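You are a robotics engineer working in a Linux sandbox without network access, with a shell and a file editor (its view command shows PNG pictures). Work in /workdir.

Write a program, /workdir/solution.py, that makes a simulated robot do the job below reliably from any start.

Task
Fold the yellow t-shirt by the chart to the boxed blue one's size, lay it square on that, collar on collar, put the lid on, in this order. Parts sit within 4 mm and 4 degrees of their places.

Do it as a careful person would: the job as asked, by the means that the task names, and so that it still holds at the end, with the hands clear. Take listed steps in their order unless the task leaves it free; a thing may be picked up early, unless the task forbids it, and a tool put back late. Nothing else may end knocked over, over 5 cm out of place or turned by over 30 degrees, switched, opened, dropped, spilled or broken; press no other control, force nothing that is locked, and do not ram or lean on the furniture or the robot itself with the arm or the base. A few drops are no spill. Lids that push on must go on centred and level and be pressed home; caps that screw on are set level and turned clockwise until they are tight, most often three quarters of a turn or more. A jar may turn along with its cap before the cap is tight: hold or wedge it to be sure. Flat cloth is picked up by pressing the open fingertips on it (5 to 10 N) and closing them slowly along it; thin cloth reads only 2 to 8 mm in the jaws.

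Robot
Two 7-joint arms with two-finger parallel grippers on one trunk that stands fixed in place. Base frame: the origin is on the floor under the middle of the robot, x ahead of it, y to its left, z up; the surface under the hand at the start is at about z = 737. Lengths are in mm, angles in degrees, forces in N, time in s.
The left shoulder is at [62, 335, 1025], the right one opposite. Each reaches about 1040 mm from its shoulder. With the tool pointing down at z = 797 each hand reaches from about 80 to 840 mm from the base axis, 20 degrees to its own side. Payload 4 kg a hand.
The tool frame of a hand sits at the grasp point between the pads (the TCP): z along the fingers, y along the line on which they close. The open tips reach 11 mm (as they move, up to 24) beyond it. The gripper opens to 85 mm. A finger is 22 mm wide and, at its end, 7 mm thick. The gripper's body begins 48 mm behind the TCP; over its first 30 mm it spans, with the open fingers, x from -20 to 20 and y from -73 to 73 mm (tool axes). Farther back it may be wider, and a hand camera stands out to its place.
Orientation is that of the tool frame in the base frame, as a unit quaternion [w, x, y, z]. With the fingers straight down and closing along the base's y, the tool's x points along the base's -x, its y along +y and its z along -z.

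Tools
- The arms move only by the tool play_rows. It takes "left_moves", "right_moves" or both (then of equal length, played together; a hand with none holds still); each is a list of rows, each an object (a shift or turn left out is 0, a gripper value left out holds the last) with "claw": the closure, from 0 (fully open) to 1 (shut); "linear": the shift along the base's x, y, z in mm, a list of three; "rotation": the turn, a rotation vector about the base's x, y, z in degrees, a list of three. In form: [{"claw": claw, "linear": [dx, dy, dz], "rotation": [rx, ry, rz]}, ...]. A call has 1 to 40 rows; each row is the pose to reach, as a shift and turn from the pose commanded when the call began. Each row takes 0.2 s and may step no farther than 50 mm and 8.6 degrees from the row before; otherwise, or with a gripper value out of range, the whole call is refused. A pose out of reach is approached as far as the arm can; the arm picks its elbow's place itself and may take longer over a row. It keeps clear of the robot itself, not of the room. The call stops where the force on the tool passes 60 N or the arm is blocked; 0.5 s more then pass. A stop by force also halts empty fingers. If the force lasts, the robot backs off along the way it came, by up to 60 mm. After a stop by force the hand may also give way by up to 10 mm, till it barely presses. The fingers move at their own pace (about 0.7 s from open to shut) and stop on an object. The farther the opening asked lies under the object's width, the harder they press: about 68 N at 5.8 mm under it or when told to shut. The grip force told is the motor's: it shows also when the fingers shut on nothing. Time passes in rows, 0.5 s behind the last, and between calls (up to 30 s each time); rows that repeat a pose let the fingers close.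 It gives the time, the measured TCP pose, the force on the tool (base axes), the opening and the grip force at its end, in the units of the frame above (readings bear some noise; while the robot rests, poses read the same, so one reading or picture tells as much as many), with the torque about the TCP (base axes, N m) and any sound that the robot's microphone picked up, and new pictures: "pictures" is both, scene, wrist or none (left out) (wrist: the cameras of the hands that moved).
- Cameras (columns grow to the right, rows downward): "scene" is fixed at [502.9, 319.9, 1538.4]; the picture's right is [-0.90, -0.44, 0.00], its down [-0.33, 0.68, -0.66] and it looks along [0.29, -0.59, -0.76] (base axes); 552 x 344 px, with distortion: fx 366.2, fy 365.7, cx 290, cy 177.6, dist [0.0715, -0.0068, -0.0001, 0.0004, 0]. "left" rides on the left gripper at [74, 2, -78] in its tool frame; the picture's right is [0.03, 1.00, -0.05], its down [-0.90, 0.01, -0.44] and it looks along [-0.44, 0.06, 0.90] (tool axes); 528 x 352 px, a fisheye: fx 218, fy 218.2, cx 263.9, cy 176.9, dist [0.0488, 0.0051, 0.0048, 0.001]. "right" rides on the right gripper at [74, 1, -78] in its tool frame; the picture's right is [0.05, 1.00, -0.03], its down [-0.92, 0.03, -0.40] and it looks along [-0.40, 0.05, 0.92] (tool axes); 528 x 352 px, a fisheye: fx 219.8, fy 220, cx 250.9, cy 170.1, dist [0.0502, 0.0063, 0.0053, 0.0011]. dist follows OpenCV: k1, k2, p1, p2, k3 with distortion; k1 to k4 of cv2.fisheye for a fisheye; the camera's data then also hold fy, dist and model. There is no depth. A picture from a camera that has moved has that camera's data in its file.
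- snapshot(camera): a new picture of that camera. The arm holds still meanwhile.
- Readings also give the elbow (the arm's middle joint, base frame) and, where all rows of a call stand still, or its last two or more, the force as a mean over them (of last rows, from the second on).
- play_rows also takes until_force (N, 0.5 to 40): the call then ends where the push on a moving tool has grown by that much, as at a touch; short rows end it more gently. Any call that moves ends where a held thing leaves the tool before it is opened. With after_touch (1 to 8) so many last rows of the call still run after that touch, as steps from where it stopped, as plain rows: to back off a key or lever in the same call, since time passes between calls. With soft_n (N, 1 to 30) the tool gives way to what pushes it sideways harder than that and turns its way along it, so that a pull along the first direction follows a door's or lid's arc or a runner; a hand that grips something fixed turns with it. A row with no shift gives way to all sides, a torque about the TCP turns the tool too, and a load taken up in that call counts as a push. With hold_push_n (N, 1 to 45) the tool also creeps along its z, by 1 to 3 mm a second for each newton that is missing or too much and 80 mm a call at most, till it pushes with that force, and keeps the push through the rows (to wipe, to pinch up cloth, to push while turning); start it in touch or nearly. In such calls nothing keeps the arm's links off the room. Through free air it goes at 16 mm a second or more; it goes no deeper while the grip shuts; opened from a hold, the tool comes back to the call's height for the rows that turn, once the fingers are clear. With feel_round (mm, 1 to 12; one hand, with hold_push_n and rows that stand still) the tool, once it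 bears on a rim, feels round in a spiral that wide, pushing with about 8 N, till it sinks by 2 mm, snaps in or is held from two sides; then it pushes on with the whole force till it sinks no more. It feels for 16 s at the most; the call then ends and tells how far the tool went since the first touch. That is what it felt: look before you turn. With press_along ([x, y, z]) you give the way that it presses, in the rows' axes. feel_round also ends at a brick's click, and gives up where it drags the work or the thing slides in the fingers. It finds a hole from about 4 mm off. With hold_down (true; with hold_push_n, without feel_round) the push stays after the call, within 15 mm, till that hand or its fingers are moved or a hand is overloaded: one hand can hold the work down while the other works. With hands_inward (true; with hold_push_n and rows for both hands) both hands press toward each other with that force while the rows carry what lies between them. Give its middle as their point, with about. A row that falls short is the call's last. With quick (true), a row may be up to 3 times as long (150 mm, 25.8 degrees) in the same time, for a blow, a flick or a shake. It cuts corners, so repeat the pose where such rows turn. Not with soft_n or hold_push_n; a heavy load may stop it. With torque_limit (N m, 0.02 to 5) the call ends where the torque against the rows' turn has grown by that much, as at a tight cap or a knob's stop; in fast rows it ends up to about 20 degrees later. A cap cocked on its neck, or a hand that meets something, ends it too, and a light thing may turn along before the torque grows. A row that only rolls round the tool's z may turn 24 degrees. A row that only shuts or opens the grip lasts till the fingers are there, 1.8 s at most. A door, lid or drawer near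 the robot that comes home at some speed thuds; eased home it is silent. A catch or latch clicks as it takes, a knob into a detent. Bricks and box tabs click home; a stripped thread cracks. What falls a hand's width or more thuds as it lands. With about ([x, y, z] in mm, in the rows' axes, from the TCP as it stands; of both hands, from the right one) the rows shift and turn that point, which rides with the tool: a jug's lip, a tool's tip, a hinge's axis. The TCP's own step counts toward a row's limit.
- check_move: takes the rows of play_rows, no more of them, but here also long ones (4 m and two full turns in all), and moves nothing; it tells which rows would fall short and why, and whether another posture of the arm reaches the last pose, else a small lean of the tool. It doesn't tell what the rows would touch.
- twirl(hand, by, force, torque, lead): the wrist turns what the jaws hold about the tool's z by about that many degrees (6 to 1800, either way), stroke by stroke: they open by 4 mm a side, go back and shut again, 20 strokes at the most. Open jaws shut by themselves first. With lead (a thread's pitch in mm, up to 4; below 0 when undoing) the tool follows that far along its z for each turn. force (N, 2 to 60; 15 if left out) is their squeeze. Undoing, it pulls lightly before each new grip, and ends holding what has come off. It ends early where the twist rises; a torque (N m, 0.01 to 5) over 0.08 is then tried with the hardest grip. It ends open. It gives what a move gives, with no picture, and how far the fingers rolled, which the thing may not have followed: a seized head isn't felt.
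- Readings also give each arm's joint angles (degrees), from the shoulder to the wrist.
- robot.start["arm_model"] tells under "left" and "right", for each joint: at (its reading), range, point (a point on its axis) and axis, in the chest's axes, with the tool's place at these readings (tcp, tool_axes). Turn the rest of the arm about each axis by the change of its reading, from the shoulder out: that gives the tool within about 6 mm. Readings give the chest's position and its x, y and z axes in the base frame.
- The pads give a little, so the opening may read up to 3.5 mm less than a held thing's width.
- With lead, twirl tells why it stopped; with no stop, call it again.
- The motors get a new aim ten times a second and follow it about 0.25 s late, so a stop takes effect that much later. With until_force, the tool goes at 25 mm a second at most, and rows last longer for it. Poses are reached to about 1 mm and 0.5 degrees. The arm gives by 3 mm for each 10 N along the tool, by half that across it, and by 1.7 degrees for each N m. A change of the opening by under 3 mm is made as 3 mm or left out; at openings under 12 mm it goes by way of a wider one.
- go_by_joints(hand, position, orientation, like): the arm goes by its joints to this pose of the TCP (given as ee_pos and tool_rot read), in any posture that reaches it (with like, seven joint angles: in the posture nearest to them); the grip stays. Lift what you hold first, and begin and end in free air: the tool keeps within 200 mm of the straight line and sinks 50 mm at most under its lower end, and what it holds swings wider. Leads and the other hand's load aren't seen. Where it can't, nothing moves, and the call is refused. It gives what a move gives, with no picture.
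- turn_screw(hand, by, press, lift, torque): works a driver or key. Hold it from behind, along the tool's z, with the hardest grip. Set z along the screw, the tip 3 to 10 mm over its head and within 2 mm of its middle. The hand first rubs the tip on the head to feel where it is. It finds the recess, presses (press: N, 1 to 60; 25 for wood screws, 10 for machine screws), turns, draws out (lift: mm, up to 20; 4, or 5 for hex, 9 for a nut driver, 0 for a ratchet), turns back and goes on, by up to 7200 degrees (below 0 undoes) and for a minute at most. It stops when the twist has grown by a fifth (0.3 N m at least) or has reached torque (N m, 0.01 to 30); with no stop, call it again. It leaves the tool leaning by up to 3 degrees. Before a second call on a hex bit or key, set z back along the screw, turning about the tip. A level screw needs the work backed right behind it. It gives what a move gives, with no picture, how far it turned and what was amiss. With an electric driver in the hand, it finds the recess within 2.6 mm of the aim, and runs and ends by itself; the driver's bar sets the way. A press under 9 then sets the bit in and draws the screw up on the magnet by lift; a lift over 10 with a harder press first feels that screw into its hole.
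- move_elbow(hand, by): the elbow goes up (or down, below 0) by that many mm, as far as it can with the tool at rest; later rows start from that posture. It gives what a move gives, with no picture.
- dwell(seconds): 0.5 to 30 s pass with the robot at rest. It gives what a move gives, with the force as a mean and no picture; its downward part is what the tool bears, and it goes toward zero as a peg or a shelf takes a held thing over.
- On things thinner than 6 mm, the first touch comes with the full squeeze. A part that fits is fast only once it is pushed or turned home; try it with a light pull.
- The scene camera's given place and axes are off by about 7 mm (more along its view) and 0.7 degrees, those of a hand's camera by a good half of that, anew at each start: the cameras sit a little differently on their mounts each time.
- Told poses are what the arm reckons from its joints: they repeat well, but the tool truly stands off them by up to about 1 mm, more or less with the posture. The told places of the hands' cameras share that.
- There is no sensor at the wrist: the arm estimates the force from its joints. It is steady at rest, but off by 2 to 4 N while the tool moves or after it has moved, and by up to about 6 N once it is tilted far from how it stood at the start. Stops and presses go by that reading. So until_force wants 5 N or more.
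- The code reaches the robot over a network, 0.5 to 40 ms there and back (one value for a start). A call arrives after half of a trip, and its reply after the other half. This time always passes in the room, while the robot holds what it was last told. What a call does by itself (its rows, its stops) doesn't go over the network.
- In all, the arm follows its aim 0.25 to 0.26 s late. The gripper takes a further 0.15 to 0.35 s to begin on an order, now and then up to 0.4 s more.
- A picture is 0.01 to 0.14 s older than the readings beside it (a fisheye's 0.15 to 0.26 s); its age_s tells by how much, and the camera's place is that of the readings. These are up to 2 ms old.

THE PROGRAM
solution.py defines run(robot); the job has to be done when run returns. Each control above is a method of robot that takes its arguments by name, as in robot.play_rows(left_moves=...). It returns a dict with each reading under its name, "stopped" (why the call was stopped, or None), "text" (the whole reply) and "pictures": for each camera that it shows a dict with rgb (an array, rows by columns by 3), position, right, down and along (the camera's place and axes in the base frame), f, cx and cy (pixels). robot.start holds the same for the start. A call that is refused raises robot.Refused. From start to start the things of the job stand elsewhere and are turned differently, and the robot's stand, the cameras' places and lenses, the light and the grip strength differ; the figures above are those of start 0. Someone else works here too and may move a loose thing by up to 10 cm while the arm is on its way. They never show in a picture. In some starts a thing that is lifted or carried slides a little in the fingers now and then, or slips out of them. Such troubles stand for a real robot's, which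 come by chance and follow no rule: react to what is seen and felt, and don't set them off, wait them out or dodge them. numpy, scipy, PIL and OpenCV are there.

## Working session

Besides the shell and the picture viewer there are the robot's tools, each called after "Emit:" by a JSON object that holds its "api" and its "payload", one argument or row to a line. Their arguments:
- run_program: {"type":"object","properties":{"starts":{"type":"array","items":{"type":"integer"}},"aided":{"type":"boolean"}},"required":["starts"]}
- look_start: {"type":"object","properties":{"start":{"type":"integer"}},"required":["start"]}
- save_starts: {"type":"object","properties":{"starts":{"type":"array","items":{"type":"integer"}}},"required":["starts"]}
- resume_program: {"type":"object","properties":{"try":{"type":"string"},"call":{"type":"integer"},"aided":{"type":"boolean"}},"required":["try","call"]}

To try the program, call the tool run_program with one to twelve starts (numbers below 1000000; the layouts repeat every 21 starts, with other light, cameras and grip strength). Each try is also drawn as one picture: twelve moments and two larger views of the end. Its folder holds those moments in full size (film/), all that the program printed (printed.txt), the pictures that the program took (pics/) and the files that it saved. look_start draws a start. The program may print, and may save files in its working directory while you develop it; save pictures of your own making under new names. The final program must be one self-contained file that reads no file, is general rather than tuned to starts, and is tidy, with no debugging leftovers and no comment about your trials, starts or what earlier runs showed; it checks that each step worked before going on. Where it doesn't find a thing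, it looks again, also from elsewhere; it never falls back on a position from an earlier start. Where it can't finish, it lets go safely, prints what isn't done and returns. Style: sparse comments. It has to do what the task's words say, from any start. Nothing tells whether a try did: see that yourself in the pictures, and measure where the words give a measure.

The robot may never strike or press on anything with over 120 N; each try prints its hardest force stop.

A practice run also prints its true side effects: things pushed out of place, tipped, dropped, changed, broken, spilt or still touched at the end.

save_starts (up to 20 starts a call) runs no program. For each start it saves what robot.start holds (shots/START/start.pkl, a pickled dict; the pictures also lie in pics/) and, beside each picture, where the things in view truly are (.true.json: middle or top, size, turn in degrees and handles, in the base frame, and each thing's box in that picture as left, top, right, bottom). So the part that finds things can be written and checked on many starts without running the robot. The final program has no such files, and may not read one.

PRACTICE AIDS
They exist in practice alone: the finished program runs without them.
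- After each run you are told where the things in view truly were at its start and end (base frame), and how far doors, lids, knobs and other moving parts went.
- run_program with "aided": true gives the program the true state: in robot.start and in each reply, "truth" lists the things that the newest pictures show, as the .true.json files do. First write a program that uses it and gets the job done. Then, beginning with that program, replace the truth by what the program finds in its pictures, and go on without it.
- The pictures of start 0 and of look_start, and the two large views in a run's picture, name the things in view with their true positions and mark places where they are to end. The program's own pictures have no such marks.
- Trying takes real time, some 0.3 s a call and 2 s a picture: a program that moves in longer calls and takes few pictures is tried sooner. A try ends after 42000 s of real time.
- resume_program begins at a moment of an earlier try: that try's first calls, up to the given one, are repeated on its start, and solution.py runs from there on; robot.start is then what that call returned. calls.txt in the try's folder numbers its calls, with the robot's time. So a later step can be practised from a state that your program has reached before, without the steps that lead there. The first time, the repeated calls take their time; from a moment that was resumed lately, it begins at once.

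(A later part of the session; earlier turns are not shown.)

```bash
cd /workdir; cat src/mk.sh; cat src/a_base.py
```

```text
#!/bin/bash
cd /workdir/src; cat a_base.py b_see.py c_job.py > core.py; cat core.py "$@" > ../solution.py; python3 -m py_compile ../solution.py
"""Fold the yellow t-shirt, lay it on the blue one in the gift box and put the lid on."""
from itertools import product
from typing import NamedTuple

import cv2
import numpy as np
from scipy import ndimage
from scipy.optimize import least_squares
from scipy.spatial import cKDTree
from scipy.spatial.transform import Rotation as Rot

UP = np.array([0.0, 0.0, 1.0])
SIDE = {"left": 1, "right": -1}
OTHER = {"left": "right", "right": "left"}
SHOULDER = {hand: np.array([60.0, 330.0 * s, 1025.0]) for hand, s in SIDE.items()}
UPPER_ARM, FOREARM, WRIST_TO_TIP = 421.0, 314.0, 334.0
WRIST_NEAREST, WRIST_REACH = 290.0, 712.0
ROUGH_TABLE_Z = 737.0
PILE_HEIGHT, RIM_HEIGHT, LID_HEIGHT = 26.0, 41.0, 75.0
BOX_INSIDE = (201.0, 177.0)
OVERHANG = 54.0
LAY_SHIFT = 4.0
LID_LIFT = 98.0
PULL_STEPS = 5


class Trouble(Exception):
    """A step that could not be done."""


# ---------------------------------------------------------------- geometry

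def unit(v):
    return np.asarray(v, float) / np.linalg.norm(v)


def heading(yaw):
    return np.array([np.cos(np.radians(yaw)), np.sin(np.radians(yaw)), 0.0])


def azimuth(v):
    return np.degrees(np.arctan2(v[1], v[0]))


def wrap(angle, period=360.0):
    return (angle + period / 2) % period - period / 2


def at(p, z):
    return np.array([p[0], p[1], z], float)


class Frame:
    """A place on a level plane, with u along its yaw and v to the left of that."""

    def __init__(self, origin, yaw=0.0):
        self.origin, self.yaw = np.array(origin, float), float(yaw)
        self.u, self.v = heading(yaw), heading(yaw + 90)

    def __call__(self, u=0.0, v=0.0, height=0.0):
        return self.origin + np.multiply.outer(u, self.u) + np.multiply.outer(v, self.v) + height * UP

    def local(self, p):
        return np.stack([(p - self.origin) @ self.u, (p - self.origin) @ self.v], -1)

    def moved(self, u=0.0, v=0.0, turn=0.0, height=0.0):
        return Frame(self(u, v, height), self.yaw + turn)

    def near(self, other, shift, turn=180):
        return np.linalg.norm(self.local(other.origin)) < shift and abs(wrap(self.yaw - other.yaw, 180)) < turn


def tool(yaw, pitch=0.0, roll=0.0):
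    """Fingers down, camera toward yaw; pitch swings the tips toward yaw, roll toward yaw + 90."""
    angles = np.stack(np.broadcast_arrays(yaw, roll, -pitch), -1)
    return Rot.from_euler("ZXY", angles, degrees=True) * Rot.from_euler("x", 180, degrees=True)


def tip_reach(opening):
    return np.sqrt(57.0 ** 2 - (opening / 2 - 6) ** 2) - 32.7


def tips_at(p, R, opening=0.0):
    """TCP pose that puts the middle of the fingertips at p."""
    return p - R.apply([0, 0, tip_reach(opening)]), R


def tips_of(p, R):
    return p + R.apply([0, 0, tip_reach(0)])


def wrist_of(p, R):
    return tips_of(p, R) - R.apply([0, 0, WRIST_TO_TIP])


def tips_on(p, R, opening=0.0):
    """TCP pose that puts the fingertips over p with their lowest edge at its height."""
    x, y, _ = R.as_matrix().T
    return tips_at(p + (11 * abs(x[2]) + (opening / 2 + 7) * abs(y[2])) * UP, R, opening)


def fold_path(grip, way, radius, pull, lift, landing):
    """Points that draw grip back by pull, carry it over a crease that lies radius along way, and slide on."""
    angle = np.linspace(0, np.pi, 11)
    along = np.r_[np.linspace(0, -pull, PULL_STEPS, endpoint=False), radius * (1 - np.cos(angle)) - pull]
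    height = np.r_[0, [lift] * (PULL_STEPS - 1), np.linspace(lift, landing, 11) + 0.73 * radius * np.sin(angle)]
    points = grip + np.outer(along, way) + np.outer(height, UP)
    return np.vstack([points, points[-1] + 35 * way])


# ---------------------------------------------------------------- arms

def arm_balls(hand, tip, R):
    """For each fingertip pose: balls that cover the arm, and how far the elbow and the wrist are strained."""
    x, _, z = R.as_matrix().transpose(2, 0, 1)
    wrist = tip - WRIST_TO_TIP * z
    span = np.linalg.norm(wrist - SHOULDER[hand], axis=1, keepdims=True)
    line = (wrist - SHOULDER[hand]) / span
    along = np.minimum((span ** 2 + UPPER_ARM ** 2 - FOREARM ** 2) / (2 * span), UPPER_ARM - 1)
    up = UP - line * line[:, 2:]
    up /= np.linalg.norm(up, axis=1, keepdims=True)
    elbow = SHOULDER[hand] + along * line + np.sqrt(UPPER_ARM ** 2 - along ** 2) * up
    parts = ((20, 0, 20), (100, 0, 48), (160, -12, 52), (220, 0, 46), (280, 0, 48), (102, 78, 28), (225, 60, 42))
    balls = [(tip - back * z + out * x, radius) for back, out, radius in parts]
    balls += [(wrist + s * (elbow - wrist), 52) for s in np.linspace(0, 1, 6)]
    bend = np.degrees((np.cross(z, wrist - elbow) * np.cross(line, up)).sum(1) / FOREARM)
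    strain = np.hypot((span - span.clip(WRIST_NEAREST, WRIST_REACH))[:, 0] / 6, (18 - bend).clip(0) / 14)
    return np.stack([c for c, _ in balls], 1), np.array([r for _, r in balls]), strain


def easy_pitch(hand, points, yaw, wish=0):
    """The pitch near wish with which the fingertips reach the points and 50 mm over them, and its cost."""
    pitches = np.arange(-20, 50)
    R = tool(yaw, pitches)
    strain = np.max([arm_balls(hand, p + rise * UP, R)[2] for p in points for rise in (0, 50)], 0)
    cost = np.hypot(strain, (pitches - wish) / 40)
    return pitches[cost.argmin()], cost.min()


def leaning(hand, tip, yaw, roll):
    """Pose with the fingertips at tip, as near to that roll as the arm comfortably gets."""
    rolls = np.arange(-30, 50)
    cost = np.hypot(arm_balls(hand, tip, tool(yaw, 0, rolls))[2], (rolls - roll) / 10)
    return tips_at(tip, tool(yaw, 0, rolls[cost.argmin()]))


def way_in(hand):
    """Offsets by which a hand comes down on its work, from its own side."""
    return np.array([(-30, 70 * SIDE[hand], 120), (0, 0, 60)], float)


class Track(NamedTuple):
    """Fingertip points, with the wished (pitch, roll) at evenly spread nodes and how many degrees each may give."""
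    points: np.ndarray
    yaw: float
    tilts: list
    give: list

    def rotations(self, x):
        nodes = np.array(self.tilts) + np.array(self.give) * x.reshape(-1, 2)
        places = np.linspace(0, len(nodes) - 1, len(self.points))
        return tool(self.yaw, *(np.interp(places, range(len(nodes)), tilt) for tilt in nodes.T))


def plan_tracks(tracks, margin):
    """The cost and the poses of hand -> Track, tilted so as to stay in reach with the arms that far apart."""
    sizes = [2 * len(tracks[hand].tilts) for hand in SIDE]

    def rotations(x):
        return {hand: tracks[hand].rotations(part) for hand, part in zip(SIDE, np.split(x, sizes[:1]))}

    def error(x):
        arms = []
        for hand, R in rotations(x).items():
            points = tracks[hand].points
            tips = np.vstack([points[0] + way_in(hand), points, points[-1] + 50 * UP])
            arms.append(arm_balls(hand, tips, R[np.r_[0, 0, :len(points), -1]]))
        (left, radii, strain_left), (right, _, strain_right) = arms
        gaps = np.linalg.norm(left[:, :, None] - right[:, None], axis=-1) - radii[:, None] - radii
        changes = [np.diff(part.reshape(-1, 2), axis=0).ravel() for part in np.split(x, sizes[:1])]
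        return np.concatenate([x, *changes, strain_left, strain_right, (margin - gaps.min((1, 2))).clip(0) / 15])

    fits = [least_squares(error, np.tile([pitch, 0], sum(sizes) // 2), ftol=1e-3, max_nfev=30) for pitch in (0.1, 0.7)]
    best = min(fits, key=lambda fit: fit.cost)
    return best.cost, {hand: list(map(tips_on, tracks[hand].points, R)) for hand, R in rotations(best.x).items()}


def forward(model, joints):
    R, t, points = np.eye(3), np.zeros(3), []
    for angle, zero, point, axis in zip(joints, model["at"], model["point"], model["axis"]):
        points.append(R @ point + t)
        turn = cv2.Rodrigues(np.radians(angle - zero) * np.array(axis))[0]
        R, t = R @ turn, t + R @ (point - turn @ point)
    return R @ model["tcp"] + t, R @ np.array(model["tool_axes"]).T, points


class Arms:
    """Moves the hands through absolute poses and keeps the latest readings."""

    def __init__(self, robot):
        self.robot, self.now = robot, dict(robot.start)
        self.aim = {hand: self.pose(hand) for hand in SIDE}
        self.shut = {hand: False for hand in SIDE}
        self.camera_error = {hand: np.zeros(3) for hand in SIDE}

    def call(self, name, **args):
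        reply = getattr(self.robot, name)(**args)
        self.now.update(reply)
        return reply

    def pose(self, hand):
        return np.array(self.now[hand + "_ee_pos"], float), Rot.from_quat(np.roll(self.now[hand + "_tool_rot"], -1))

    def opening(self, hand):
        return self.now[hand + "_opening"]

    def holds(self, hand):
        return self.shut[hand] and self.opening(hand) > 0.1

    def move(self, paths, step=45.0, **options):
        """paths: hand -> [(position, rotation[, opening])], played together; None keeps the value before.

        Returns why the move stopped early, or None."""
        rows, turn_step = {hand: [self.aim[hand]] for hand in paths}, min(step / 4, 8)
        for k in range(max(map(len, paths.values()))):
            legs = {}
            for hand, path in paths.items():
                (p0, R0), (p, R, *grip) = rows[hand][-1][:2], path[min(k, len(path) - 1)]
                shift = np.zeros(3) if p is None else p - p0
                turn = np.zeros(3) if R is None else (R * R0.inv()).as_rotvec(degrees=True)
                legs[hand] = p0, R0, shift, turn, grip
                if grip:
                    self.shut[hand] = grip == [0]
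            count = max(max(np.linalg.norm(leg[2]) / step, np.linalg.norm(leg[3]) / turn_step) for leg in legs.values())
            for s in np.linspace(0, 1, int(count) + 2)[1:]:
                for hand, (p0, R0, shift, turn, grip) in legs.items():
                    rows[hand].append((p0 + s * shift, Rot.from_rotvec(s * turn, degrees=True) * R0, *grip))
        stopped = None
        for first in range(0, max(map(len, rows.values())) - 1, 40):
            parts = {hand: rows[hand][first:first + 41] for hand in paths}
            moves = {hand + "_moves": [self.row(part[0], *pose) for pose in part[1:]] for hand, part in parts.items()}
            stopped = self.call("play_rows", **moves, **options)["stopped"]
            self.aim.update({hand: part[-1][:2] for hand, part in parts.items()})
            if not stopped and any(np.linalg.norm(self.pose(hand)[0] - self.aim[hand][0]) > 12 for hand in paths):
                stopped = "a hand fell short"
            if stopped:
                self.aim.update({hand: self.pose(hand) for hand in paths})
                break
        return stopped

    def go(self, paths, step=45.0):
        stopped = self.move(paths, step)
        if stopped:
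            raise Trouble(stopped)

    def can_follow(self, paths):
        moves = {hand + "_moves": [self.row(self.aim[hand], *pose) for pose in path] for hand, path in paths.items()}
        return "fall short" not in self.robot.check_move(**moves)["text"]

    @staticmethod
    def row(start, p, R, opening=None):
        row = {"linear": (p - start[0]).tolist(), "rotation": (R * start[1].inv()).as_rotvec(degrees=True).tolist()}
        if opening is not None:
            row["claw"] = float(np.clip(1 - opening / 85, 0, 1))
        return row

    def swing(self, hand, p, yaw):
        """Path to p with the camera toward yaw, turning the way that unwinds the wrist."""
        p0, R0 = self.aim[hand]
        wound = azimuth(p0 - SHOULDER[hand]) - SIDE[hand] * self.now[hand + "_joint angles"][6]
        yaw0 = wound + wrap(azimuth(R0.apply([0, 1, 0])) + 90 - wound)
        return [(p0 + s * (p - p0), tool(yaw0 + s * (yaw - yaw0))) for s in (1 / 3, 2 / 3, 1)]

    def is_twisted(self, hand):
        joints = self.now[hand + "_joint angles"]
        return joints[5] < 0 or abs(joints[4]) > 100

    def go_elbow_up(self, hand, p, R):
        model, chest = self.robot.start["arm_model"][hand], np.array(self.now["chest position"])
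        line = unit(wrist_of(p, R) - SHOULDER[hand])
        normal = Rot.from_rotvec(-SIDE[hand] * np.radians(10) * line).apply(unit(np.cross(UP, line)))

        def error(joints):
            tcp, axes, points = forward(model, joints)
            return np.r_[tcp + chest - p, 100 * (axes - R.as_matrix()).ravel(), 0.3 * (points[3] - points[1]) @ normal]

        bounds = [-175, -126, -175, 2, -175, 0, -270], [175, 126, 175, 145, 175, 117, 270]
        fits = [least_squares(error, [-SIDE[hand] * azimuth(line), 45, 0, 80, 0, 60, roll], bounds=bounds, max_nfev=60)
                for roll in (-90, 90)]
        like = wrap(min(fits, key=lambda fit: fit.cost).x)
        try:
            self.call("go_by_joints", hand=hand, position=p.tolist(), orientation=np.roll(R.as_quat(), 1).tolist(),
                      like=like.tolist())
            self.aim[hand] = self.pose(hand)
        except self.robot.Refused:
            self.move({hand: [(p, R)]})

    def pictures(self, *cameras):
        self.call("dwell", seconds=0.5)
        return [self.picture(camera, self.call("snapshot", camera=camera)) for camera in cameras]

    def picture(self, camera, reply):
        data = reply["pictures"][camera]
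        if camera not in SIDE:
            return Picture(data)
        p, R = self.pose(camera)
        position = data["position"] - R.apply(self.camera_error[camera])
        return Picture({**data, "position": position}, (p, R, self.opening(camera)))
```

```bash
cd /workdir; cat src/c_job.py
```

```text
# ---------------------------------------------------------------- the job

class Job:
    def __init__(self, robot):
        self.arms = arms = Arms(robot)
        self.first = {camera: arms.picture(camera, robot.start) for camera in robot.start["pictures"]}
        self.table, self.scale = ROUGH_TABLE_Z, 1.0
        self.shirt = self.packet = self.edge = self.box = self.lid = None
        self.pile_in_box = self.pile_size = self.lid_grip = None
        picture, (p, R) = self.first["right"], arms.pose("right")
        eye, along = R.inv().apply([picture.position - p, picture.axes[2]])
        top = np.arctan2(along[0], along[2]) + 0.96 * picture.data["cy"] / picture.data["fy"]
        tips = np.arctan2(11 - eye[0], 11 - eye[2])
        self.window = eye, np.degrees(top + tips) / 2, (top - tips) / 2

    # ------------------------------------------------------------ getting about

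    def rest(self, hand):
        return np.array([430, 370 * SIDE[hand], self.table + 260]), tool(0)

    def withdraw(self):
        paths = {}
        for hand, (p, _) in self.arms.aim.items():
            if p[2] < self.table + 170:
                home = unit(at(SHOULDER[hand] - p, 0))
                paths[hand] = [(at(p + 15 * home, max(p[2], self.table + 110)), None),
                               (at(p + 50 * home + (0, 50 * SIDE[hand], 0), self.table + 190), None)]
        if paths:
            self.arms.move(paths)

    def travel(self, pose=None):
        """Take the empty right hand high over the table to that pose or to rest, and the left one to rest."""
        self.withdraw()
        paths = {"left": [(*self.rest("left"), 85)], "right": [(*(pose or self.rest("right")), 85)]}
        self.arms.move(paths)
        twisted = list(filter(self.arms.is_twisted, SIDE))
        for hand in twisted:
            self.arms.go_elbow_up(hand, *self.rest(hand))
        if twisted:
            self.arms.move(paths)

    def look(self, frame, radius):
        """A picture by the right hand that shows that far round the frame's origin, from as near above as it gets."""
        eye, middle, spread = self.window
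        height = min(radius / np.tan(spread), self.table + 410 - frame.origin[2])
        for back in range(0, 500, 10):
            p = frame(height=height) + back * unit(at(SHOULDER["right"] - frame.origin, 0))
            pitch, roll = -np.degrees(np.arctan(frame.local(p) / height))
            R = tool(frame.yaw, pitch - middle, roll)
            p = p - R.apply(eye)
            if np.linalg.norm(wrist_of(p, R) - SHOULDER["right"]) < WRIST_REACH - 10:
                break
        self.travel((p, R))
        return self.arms.pictures("right")[0]

    def choose(self, options):
        """hand -> poses for the easiest of the options, each hand -> Track, that both arms can follow."""
        plans = []
        for margin in (50, 70, 35):
            plans.append(sorted((plan_tracks(tracks, margin) for tracks in options), key=lambda plan: plan[0]))
            for cost, poses in plans[-1][:2]:
                whole = {hand: [(path[0][0] + offset, path[0][1]) for offset in way_in(hand)] + path
                         for hand, path in poses.items()}
                log("plan", margin, cost, {h: [tilt_of(path[i][1]) for i in (0, len(path) // 3, 2 * len(path) // 3, -1)] for h, path in poses.items()})
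                if cost < plans[-1][0][0] + 10 and self.arms.can_follow(whole):
                    return poses
        return plans[0][0][1]

    def come_down(self, cloth, poses, opening):
        """Set the hands on the cloth, unless it no longer lies as it was seen."""
        stopped = self.arms.move({hand: [(p + offset, R, opening) for offset in way_in(hand)]
                                  for hand, (p, R) in poses.items()})
        if stopped or any(cloth.has_moved(picture) for picture in self.arms.pictures(*poses)):
            return False
        self.arms.move({hand: [pose] for hand, pose in poses.items()}, until_force=25)
        return all(self.arms.pose(hand)[0][2] < p[2] + 12 for hand, (p, _) in poses.items())

    def level(self, frame, height):
        return Frame(at(frame.origin, self.table + height), frame.yaw)

    # ------------------------------------------------------------ finding things

    def spot_yellow(self, pictures):
        views = [TopView(picture, Frame([650, -100, self.table]), 750, 10.0) for picture in pictures]
        votes = ndimage.gaussian_filter(sum(view.yellow.astype(float) for view in views), 6)
        return [Frame(views[0].points.reshape(-1, 3)[votes.argmax()])] if votes.max() > 0.4 else []

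    def see_cloth(self, guesses, height, radius):
        """The yellow cloth, seen whole and from above."""
        for guess in guesses + [Frame([650, y, 0]) for y in (0, -300, 300)]:
            frame = self.level(guess, height)
            for tries in range(3):
                cloth = Cloth(self.look(frame, radius + 25 * tries), frame)
                if cloth.area < 10000:
                    break
                middle = Frame(cloth.points.mean(0), frame.yaw)
                if middle.near(frame, 90) and (cloth.whole or tries):
                    return cloth
                frame = middle
        raise Trouble("the yellow t-shirt is not in sight")

    def see_shirt(self):
        cloth = self.see_cloth([self.shirt.moved(SHIRT_MIDDLE + 8)], 3, 195)
        self.shirt, self.scale = cloth.fit_shirt(self.level(self.shirt, 3))
        return cloth

    def see_packet(self, height, radius):
        cloth = self.see_cloth([self.packet], height, radius)
        self.packet, size = cloth.fit_rectangle()
        return cloth, size

    def locate(self, name, finder, height, guess):
        """The frame of the box or the lid, measured from straight above it, and that picture."""
        places = [(guess, 135)] * bool(guess) + [(self.edge.moved(200, v), 200) for v in (-350, -580, -100, 150)]
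        for place, radius in places:
            frame = self.level(place, height)
            for _ in range(4):
                picture = self.look(frame, radius)
                found = finder(picture, Frame(frame.origin, self.edge.yaw))
                if not found:
                    break
                if radius == 135 and found.near(frame, 12, 4):
                    return found, picture
                frame, radius = found, 135
        raise Trouble(f"the {name} is not in sight")

    def see_box(self):
        self.box, picture = self.locate("box", find_box, RIM_HEIGHT, self.box)
        return picture

    def see_lid(self):
        self.lid, _ = self.locate("lid", find_lid, LID_HEIGHT, self.lid)

    @property
    def pile(self):
        return self.level(self.box.moved(*self.pile_in_box), PILE_HEIGHT)

    def touch_table(self, cloth):
        spots = [self.level(self.shirt, 0)(u, v) for v in (230, 290, -190) for u in (60, 130)]
        p = max(spots, key=lambda spot: min(cloth.gap(spot), cloth.room(spot) / 2, 60))
        R = tool(self.shirt.yaw, easy_pitch("left", [p], self.shirt.yaw)[0])
        tcp, _ = tips_on(p, R, 36)
        self.arms.go({"left": [(tcp + 150 * UP, R, 36), (tcp + 35 * UP, R)], "right": [self.rest("right")]})
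        if not self.arms.move({"left": [(tcp - 40 * UP, R)]}, until_force=6):
            raise Trouble("the table was not felt")
        self.table += self.arms.pose("left")[0][2] - tcp[2]

    def calibrate(self):
        """See the box with the hand turned three ways, to learn how the right camera really sits."""
        rows, places = [], []
        for turn in (-75, 0, 75):
            frame = Frame(self.box.origin, azimuth(self.box.origin - SHOULDER["right"]) + turn)
            box = find_box(self.look(frame, 140), self.box)
            if not box:
                return False
            rows += list(np.c_[self.arms.pose("right")[1].as_matrix()[:2, :2], np.eye(2)])
            places += list(box.origin[:2])
        x, misfit = np.linalg.lstsq(rows, places, rcond=None)[:2]
        log("calib", x, misfit)
        if misfit.sum() > 6 or np.hypot(*x[:2]) > 15:
            return False
        self.arms.camera_error["right"][:2] += x[:2]
        return True

    def survey(self):
        self.arms.go({hand: self.arms.swing(hand, self.rest(hand)[0], 0) for hand in SIDE})
        cloth = self.see_cloth(self.spot_yellow(self.first.values()), 3, 250)
        self.shirt, _ = cloth.fit_shirt()
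        self.touch_table(cloth)
        for u in (100, 30, 160):
            hem = self.level(self.shirt, 0)
            self.edge = self.edge or find_edge(self.look(hem.moved(u), 190), hem)
        if not self.edge:
            raise Trouble("the table's edge is not in sight")
        for _ in range(3):
            self.see_box()
            if self.calibrate():
                break
        found = find_pile(self.see_box(), self.box) or find_pile(self.look(self.box.moved(turn=40), 160), self.box)
        if not found:
            raise Trouble("the blue t-shirt is not in sight")
        pile, self.pile_size = found
        self.pile_in_box = *self.box.local(pile.origin), pile.yaw - self.box.yaw

    # ------------------------------------------------------------ laying the shirt flat

    def stroke(self, cloth, goal):
        """Pin the shirt with one hand and sweep the turned-over part out to goal with the other."""
        gap = cloth.gap(goal)
        crease = cloth.outline[np.linalg.norm(cloth.outline - goal, axis=1) < 1.2 * gap + 10]
        way = unit(goal - crease.mean(0))
        track = at(goal, self.table + 3.5) + np.outer(np.arange(-2 * gap - 15, 11), way)
        track = track[:max(np.cumprod(cloth.room(track) > 22).sum(), 2)]
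        start, end = track[0], track[-1]
        places = cloth.view.points[cloth.view.depth(cloth.mask) > 35]
        apart = cKDTree(track).query(places)[0]
        behind = (goal - places) @ way / np.linalg.norm(goal - places, axis=1)
        pin = at(places[np.argmax(behind + np.minimum(apart, 130) / 200 + apart / 3000)], self.table - 1)
        sweep, options = np.linspace(start, end, len(track) // 24 + 2), []
        for (hand, holder), turn, pin_turn in product(OTHER.items(), (90, -90), (0, 70)):
            outward = azimuth(start - SHOULDER[hand])
            yaw, pin_yaw = outward + wrap(azimuth(way) + turn - outward), self.shirt.yaw + pin_turn * SIDE[holder]
            if abs(yaw - outward) < 125:
                options.append({hand: Track(sweep, yaw, [(0, 0)] * 2, [(40, 30)] * 2),
                                holder: Track(np.tile(pin, (len(sweep), 1)), pin_yaw, [(0, 0)], [(40, 40)])})
        poses = self.choose(options)
        if self.come_down(cloth, {hand: path[0] for hand, path in poses.items()}, 0):
            self.arms.move({hand: path[1:] for hand, path in poses.items()})

    def spread(self, sides):
        """Smooth the shirt until the given sides lie flat. Returns the cloth as it then lies."""
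        marks = np.vstack([SHIRT_MARKS * (1, side) for side in sides])
        before = np.full(len(marks), np.inf)
        for _ in range(8):
            cloth = self.see_shirt()
            goals = self.shirt(*self.scale * marks.T)
            gaps = cloth.gap(goals)
            log("gaps", gaps)
            # A small tuck that a stroke leaves as it is lies underneath; it opens when its side is turned over.
            gaps[(gaps < 40) & (np.abs(gaps - before) < 5)] = 0
            if gaps.max() < 11:
                return cloth
            before[gaps.argmax()] = gaps.max()
            self.stroke(cloth, goals[gaps.argmax()])
        raise Trouble("the t-shirt would not lie flat")

    # ------------------------------------------------------------ folding

    def pinch(self, cloth, grips, outward, span):
        """Pinch up cloth at hand -> (point, rotation). The inner finger stays put, so the shirt is not dragged."""
        def pose(hand, opening):
            p, R = grips[hand]
            return tips_on(at(p + outward * opening / 2, self.table - 2.5), R, opening)

        if not self.come_down(cloth, {hand: pose(hand, span) for hand in grips}, span):
            return False
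        openings = np.linspace(span, 0, 5)[1:]
        self.arms.move({hand: [(*pose(hand, o), o) for o in openings] + [(None, None)] for hand in grips})
        if all(map(self.arms.holds, grips)):
            return True
        self.release(outward)
        return False

    def release(self, way):
        """Open while sliding on, so that the trailing finger wipes the pinched edge flat."""
        paths = {}
        for hand, (p, R) in self.arms.aim.items():
            p = at(p, max(p[2], tips_on(at(p, self.table + 6), R)[0][2]))
            steps = ((3, 1), (6, 2), (12, 3), (25, 4), (46, 9), (30, 50))
            paths[hand] = [(p + along * way + height * UP, R, 30) for along, height in steps]
        self.arms.move(paths)

    def turn_over(self, cloth, options, way, span):
        """Pinch an edge, carry it along a fold path and let it go; if a hand loses it, lay it back."""
        poses = self.choose(options)
        if not self.pinch(cloth, {hand: (tips_of(*path[0]), path[0][1]) for hand, path in poses.items()}, -way, span):
            return False
        arcs = {hand: path[PULL_STEPS:-1] for hand, path in poses.items()}
        stopped = self.arms.move({hand: path[1:-1] for hand, path in poses.items()}, step=48)
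        if not stopped and all(map(self.arms.holds, SIDE)):
            self.release(way)
            return True
        reached = np.argmin(sum(np.linalg.norm([p - self.arms.pose(hand)[0] for p, _ in arc], axis=1)
                                for hand, arc in arcs.items()))
        self.arms.move({hand: arc[reached::-1] for hand, arc in arcs.items()})
        self.release(-way)
        return False

    def fold_side(self, side, last):
        half = self.pile_size[1] / 2
        tilts, give = [(0, 0), (0, 0), (0, 16 * side), (0, 34 * side)], [(40, 0), (40, 15), (40, 30), (40, 30)]
        for tries in range(5):
            cloth = self.spread([side] if last else [side, -side])
            shirt, way = self.level(self.shirt, 0), -side * self.shirt.v
            tuck = cloth.gap(shirt(0, side * self.scale * HALF_SHIRT[0, 1]))
            sleeve, hem = self.scale * np.array([(266, 181), (max(36, 24 + tuck), 109)]) - (0, 2 * tries)
            # The first fold also draws the shirt away from the box, to make room for the second.
            room = cloth.room(shirt(sleeve[0], -side * sleeve[1]))
            pull = 0 if last or room > 80 else 92 - room
            far, near = (Track(fold_path(shirt(u, side * v), way, v - half - 3, pull, 5, 10 + u / 33), shirt.yaw, tilts, give)
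                         for u, v in (sleeve, hem))
            if not self.turn_over(cloth, [{hand: far, other: near} for hand, other in OTHER.items()], way, 46):
                continue
            self.shirt = self.shirt.moved(v=side * pull)
            if last:
                self.packet = self.shirt.moved(SHIRT_MIDDLE)
                reach = self.see_packet(7, 200)[1][1] / 2
            else:
                outline = self.see_shirt().outline
                reach = np.percentile(side * self.shirt.local(outline)[:, 1], 90)
            log("reach", reach, half)
            if abs(reach - half) < 18:
                return
        raise Trouble("a side would not fold in neatly")

    def fold_hem(self):
        for _ in range(6):
            cloth, (length, width) = self.see_packet(7, 200)
            hem, crease = self.level(self.packet.moved(-length / 2), 0), length / 2
            if self.edge.local(hem.origin)[0] < 0:
                missing = self.scale * HALF_SHIRT[-1, 0] + 25 - self.edge.local(hem(length))[0]
                self.slide(hem(length - 50), missing * hem.u)
                continue
            # Drawing the strip nearer first keeps its collar in reach.
            most = max(self.edge.local(hem(crease))[0] - 15, 95)
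            options = [{hand: Track(fold_path(hem(28, side * (width / 2 - 26)), hem.u, crease - 28, most - less, 18, 20),
                                    hem.yaw + 90 * side, [(-12, 0), (-16, 0), (-16, 0), (-16, 34 * side)],
                                    [(40, 0), (40, 40), (40, 40), (40, 30)]) for hand, side in SIDE.items()}
                       for less in (75, 40, 0)]
            if self.turn_over(cloth, options, hem.u, 40):
                hands = np.mean([tips_of(*pose) for pose in self.arms.aim.values()], 0)
                self.packet = Frame(hands, hem.yaw).moved(-crease / 2)
                return
        raise Trouble("the hem would not fold up")

    def fold(self):
        self.fold_side(1, last=False)
        self.fold_side(-1, last=True)
        self.fold_hem()

    # ------------------------------------------------------------ into the box

    def slide(self, spot, shift):
        """Press the open fingertips on the folded shirt and slide it over the table."""
        p = at(spot, self.table + 2)
        pitches = {hand: easy_pitch(hand, [p, p + shift], self.packet.yaw) for hand in SIDE}
        hand = min(SIDE, key=lambda hand: pitches[hand][1])
        tcp, R = tips_on(p, tool(self.packet.yaw, pitches[hand][0]), 70)
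        self.arms.go({hand: [(tcp + 120 * UP, R, 70), (tcp + 33 * UP, R)], OTHER[hand]: [self.rest(OTHER[hand])]})
        self.arms.move({hand: [(tcp, R)]}, until_force=6)
        self.arms.move({hand: [(self.arms.aim[hand][0] + shift, None)]}, step=18)
        self.packet = Frame(self.packet.origin + shift, self.packet.yaw)

    def clamp(self, grip):
        """Take the overhanging fold by its faces and lift it till the packet hangs."""
        def pose(u, v, height, roll):
            return tips_at(grip(u, v, height), tool(grip.yaw + 90, 0, -roll))

        approach = [pose(-52, -60, 130, 30), pose(-57, 0, 70, 55), pose(-52, 0, 4, 76), pose(0, 0, 0, 76)]
        self.arms.move({"right": [pose(0, -60, 200, 0)]})
        self.arms.go_elbow_up("right", *approach[0])
        if not self.arms.move({"right": approach[1:]}):
            self.arms.move({"right": [(*pose(0, 0, 3 * k, 76), 85 - 85 * k / 4) for k in (1, 2, 3, 4, 4)]})
        if not self.arms.holds("right"):
            self.arms.move({"right": [(*step, 85) for step in approach[-2::-1]]})
            return False
        # Fingers that stay flatter than the packet keep its sides from curling under.
        self.arms.move({"right": [pose(5, 0, 60, 76), pose(25, 0, 125, 65), pose(48, -30, 175, 40), pose(48, -60, 205, 0)]},
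                       step=24)
        return self.arms.holds("right")

    def pick_up(self):
        """Slide the packet's fold out over the table's edge and take it. Returns its length below the grip and in all."""
        for _ in range(8):
            cloth, size = self.see_packet(14, 140)
            if np.abs(size - self.pile_size).max() > 35:
                raise Trouble("the folded t-shirt is not the blue one's size")
            self.edge = find_edge(cloth.picture, self.edge.moved(80, self.edge.local(self.packet.origin)[1])) or self.edge
            fold = self.level(self.packet.moved(-size[0] / 2), 0)
            overhang = -self.edge.local(fold.origin)[0]
            log("overhang", overhang)
            if not OVERHANG - 6 < overhang < OVERHANG + 10:
                aside = np.clip(min(fold.origin[1], cloth.room(cloth.outline).min() - 70), 0, 120)
                self.slide(fold(115), (overhang - OVERHANG - 2) * self.edge.u - aside * self.edge.v)
            elif self.clamp(fold.moved(overhang - 6)):
                return size[0] - overhang + 6, size[0]
        raise Trouble("the folded t-shirt could not be taken up")

    def lay_in(self):
        """Draw the hanging packet in over the box's rim at the collar end and lay it back, so that it ends face up."""
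        def pose(u, height, roll):
            return leaning("right", self.pile(u, 0, height), self.pile.yaw - 90, roll)

        self.see_box()
        free, length = self.pick_up()
        halfway = (self.arms.aim["right"][0] + pose(150, free + 62, 0)[0]) / 2
        path = [(halfway, tool((self.packet.yaw + self.pile.yaw) / 2))]
        for _ in range(3):
            self.arms.go({"right": path + [pose(150, free + 62, 0)]}, step=20)
            box = find_box(self.arms.pictures("right")[0], self.box)
            if not box or not box.near(self.box, 130, 45) or box.near(self.box, 15, 4):
                break
            self.box, path = box, []
        if not self.arms.holds("right"):
            raise Trouble("the folded t-shirt slipped out of the hand")
        end = length / 2 + LAY_SHIFT - free
        self.arms.move({"right": [pose(150, free + 22, 0), pose(90, free + 10, 10), pose(end + 68, 0.85 * free, 20),
                                  pose(end + 45, 0.65 * free, 30), pose(end + 18, 45, 40), pose(end, 26, 40)]}, step=20)
        p, R = self.arms.aim["right"]
        self.arms.move({"right": [(p - R.apply([0, 0, back]), R, 34) for back in (0, 0, 30, 80)]}, step=15)
        self.square_up()

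    def square_up(self):
        """Nudge the packet until it lies square on the blue shirt."""
        for nudges in range(4):
            cloth = Cloth(self.see_box(), self.level(self.pile, PILE_HEIGHT + 20), 250)
            if cloth.area < 10000:
                raise Trouble("the yellow t-shirt is not in the box")
            packet, size = cloth.fit_rectangle()
            log("RESULT", self.pile.local(packet.origin), packet.yaw - self.pile.yaw, size, self.pile_size)
            start, goal = (self.level(frame, PILE_HEIGHT + 14) for frame in (packet, self.pile.moved(LAY_SHIFT)))
            if start.near(goal, 5, 3) or not start.near(goal, 70) or nudges == 3:
                break
            pitch, _ = easy_pitch("right", [start.origin, goal.origin], self.box.yaw)
            (p, R), (q, S) = (tips_on(f.origin, tool(self.box.yaw + f.yaw - goal.yaw, pitch), 70) for f in (start, goal))
            self.arms.move({"right": [(p + 70 * UP, R, 70)]})
            self.arms.move({"right": [(p, R), (q, S), (q + 50 * UP, S)]}, step=15)
        if (np.abs(self.pile.local(packet.origin)) + np.abs(size - self.pile_size) / 2).max() > 25:
            raise Trouble("the yellow t-shirt does not lie square on the blue one")

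    # ------------------------------------------------------------ the lid

    def grip_lid(self):
        """Take the lid by its bow. Returns the ribbon's frame as the camera sees it from there, or None."""
        arms, lid = self.arms, self.lid
        R = tool(lid.yaw, easy_pitch("right", [at(f.origin, self.table + 130) for f in (lid, self.box)], lid.yaw, 8)[0])
        tcp, _ = tips_on(lid.origin, R, 45)
        arms.go({"right": [(tcp + 100 * UP, R, 70)]})
        if not arms.move({"right": [(tcp - 12 * UP, R)]}, until_force=5):
            return None
        touch = at(tcp, arms.pose("right")[0][2])
        arms.go({"right": [(touch + 8 * UP, R)]})
        self.lid = lid.moved(height=touch[2] - tips_on(lid.origin, R, 70)[0][2])
        self.lid_grip = self.lid, *arms.aim["right"]
        ribbon = fit_ribbon(arms.pictures("right")[0], self.lid)
        if not ribbon or not ribbon.near(lid, 10, 5):
            return None
        arms.move({"right": [(None, None, 0)]})
        return ribbon if arms.opening("right") > 20 else None

    def move_lid(self, places, **options):
        """Move the held lid through (frame, height over the table). Tells whether it is still held."""
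        lid, p, R = self.lid_grip
        path = [(self.level(frame, LID_HEIGHT + height)(*lid.local(p), p[2] - lid.origin[2]),
                 Rot.from_euler("z", frame.yaw - lid.yaw, degrees=True) * R) for frame, height in places]
        bow = self.arms.opening("right")
        self.arms.move({"right": path}, step=30, **options)
        self.arms.call("dwell", seconds=0.5)
        return self.arms.opening("right") > max(bow / 2, 5)

    def seat_lid(self, ribbon):
        """Lower the held lid over the box, allowing for how it has slid in the fingers. Tells whether it went home."""
        if not self.move_lid([(self.lid, LID_LIFT), (self.box, LID_LIFT)]):
            return False
        over = self.level(self.box, LID_HEIGHT + LID_LIFT)
        expected = over.moved(*self.lid.local(ribbon.origin), ribbon.yaw - self.lid.yaw)
        held = fit_ribbon(self.arms.pictures("right")[0], expected)
        if not held:
            return False
        goal = self.box.moved(*held.local(expected.origin), expected.yaw - held.yaw)
        log("inhand", held.local(expected.origin), expected.yaw - held.yaw)
        start = self.arms.pose("right")[0][2]
        kept = self.move_lid([(goal, LID_LIFT - 15), (goal, -10)], until_force=10)
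        log("SEAT", LID_LIFT - start + self.arms.pose("right")[0][2], self.lid.origin[2] - self.table)
        return kept and start - self.arms.pose("right")[0][2] > LID_LIFT - 26

    def put_lid_on(self):
        self.lid = find_lid(self.see_box(), self.level(self.box, LID_HEIGHT))
        parking, home = None, False
        for _ in range(8):
            self.see_lid()
            log("LID", self.box.local(self.lid.origin), self.lid.yaw - self.box.yaw)
            if home and self.lid.near(self.box, 8, 4):
                return
            beside = not self.lid.near(self.box, 190)
            if beside and parking:
                self.see_box()
            ribbon = self.grip_lid()
            # A lid that has fallen onto something is first stood level on the table again.
            level = beside and self.lid.origin[2] < self.table + LID_HEIGHT + 15
            parking = self.lid if level or not parking else parking
            home = ribbon and level and self.seat_lid(ribbon)
            if not home and self.arms.holds("right"):
                if self.move_lid([(self.box if level else self.lid, LID_LIFT + 15), (parking, LID_LIFT + 15)]):
                    self.move_lid([(parking, -10)], until_force=6)
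            self.arms.move({"right": [(None, None, 70)]})
            self.lid = Frame(self.arms.aim["right"][0], self.box.yaw if home else self.lid.yaw)
            self.arms.move({"right": [(self.lid(height=60), None)]})
        raise Trouble("the lid would not go on")

    def let_go(self):
        """Set down whatever is still held and take the hands away."""
        for hand in filter(self.arms.holds, SIDE):
            p = self.arms.aim[hand][0]
            self.arms.move({hand: [(at(p, min(p[2], self.table + 60)), None)]}, until_force=6)
            self.arms.move({hand: [(None, None, 70)]})
        self.travel()


def run(robot):
    job = Job(robot)
    steps = {"find the things": job.survey, "fold the yellow t-shirt": job.fold,
             "lay it on the blue one": job.lay_in, "put the lid on": job.put_lid_on}
    try:
        for name in list(steps):
            steps[name]()
            del steps[name]
    except Exception as trouble:
        print(f"Stopped: {trouble}. Not done: {', '.join(steps)}.")
    job.let_go()
```

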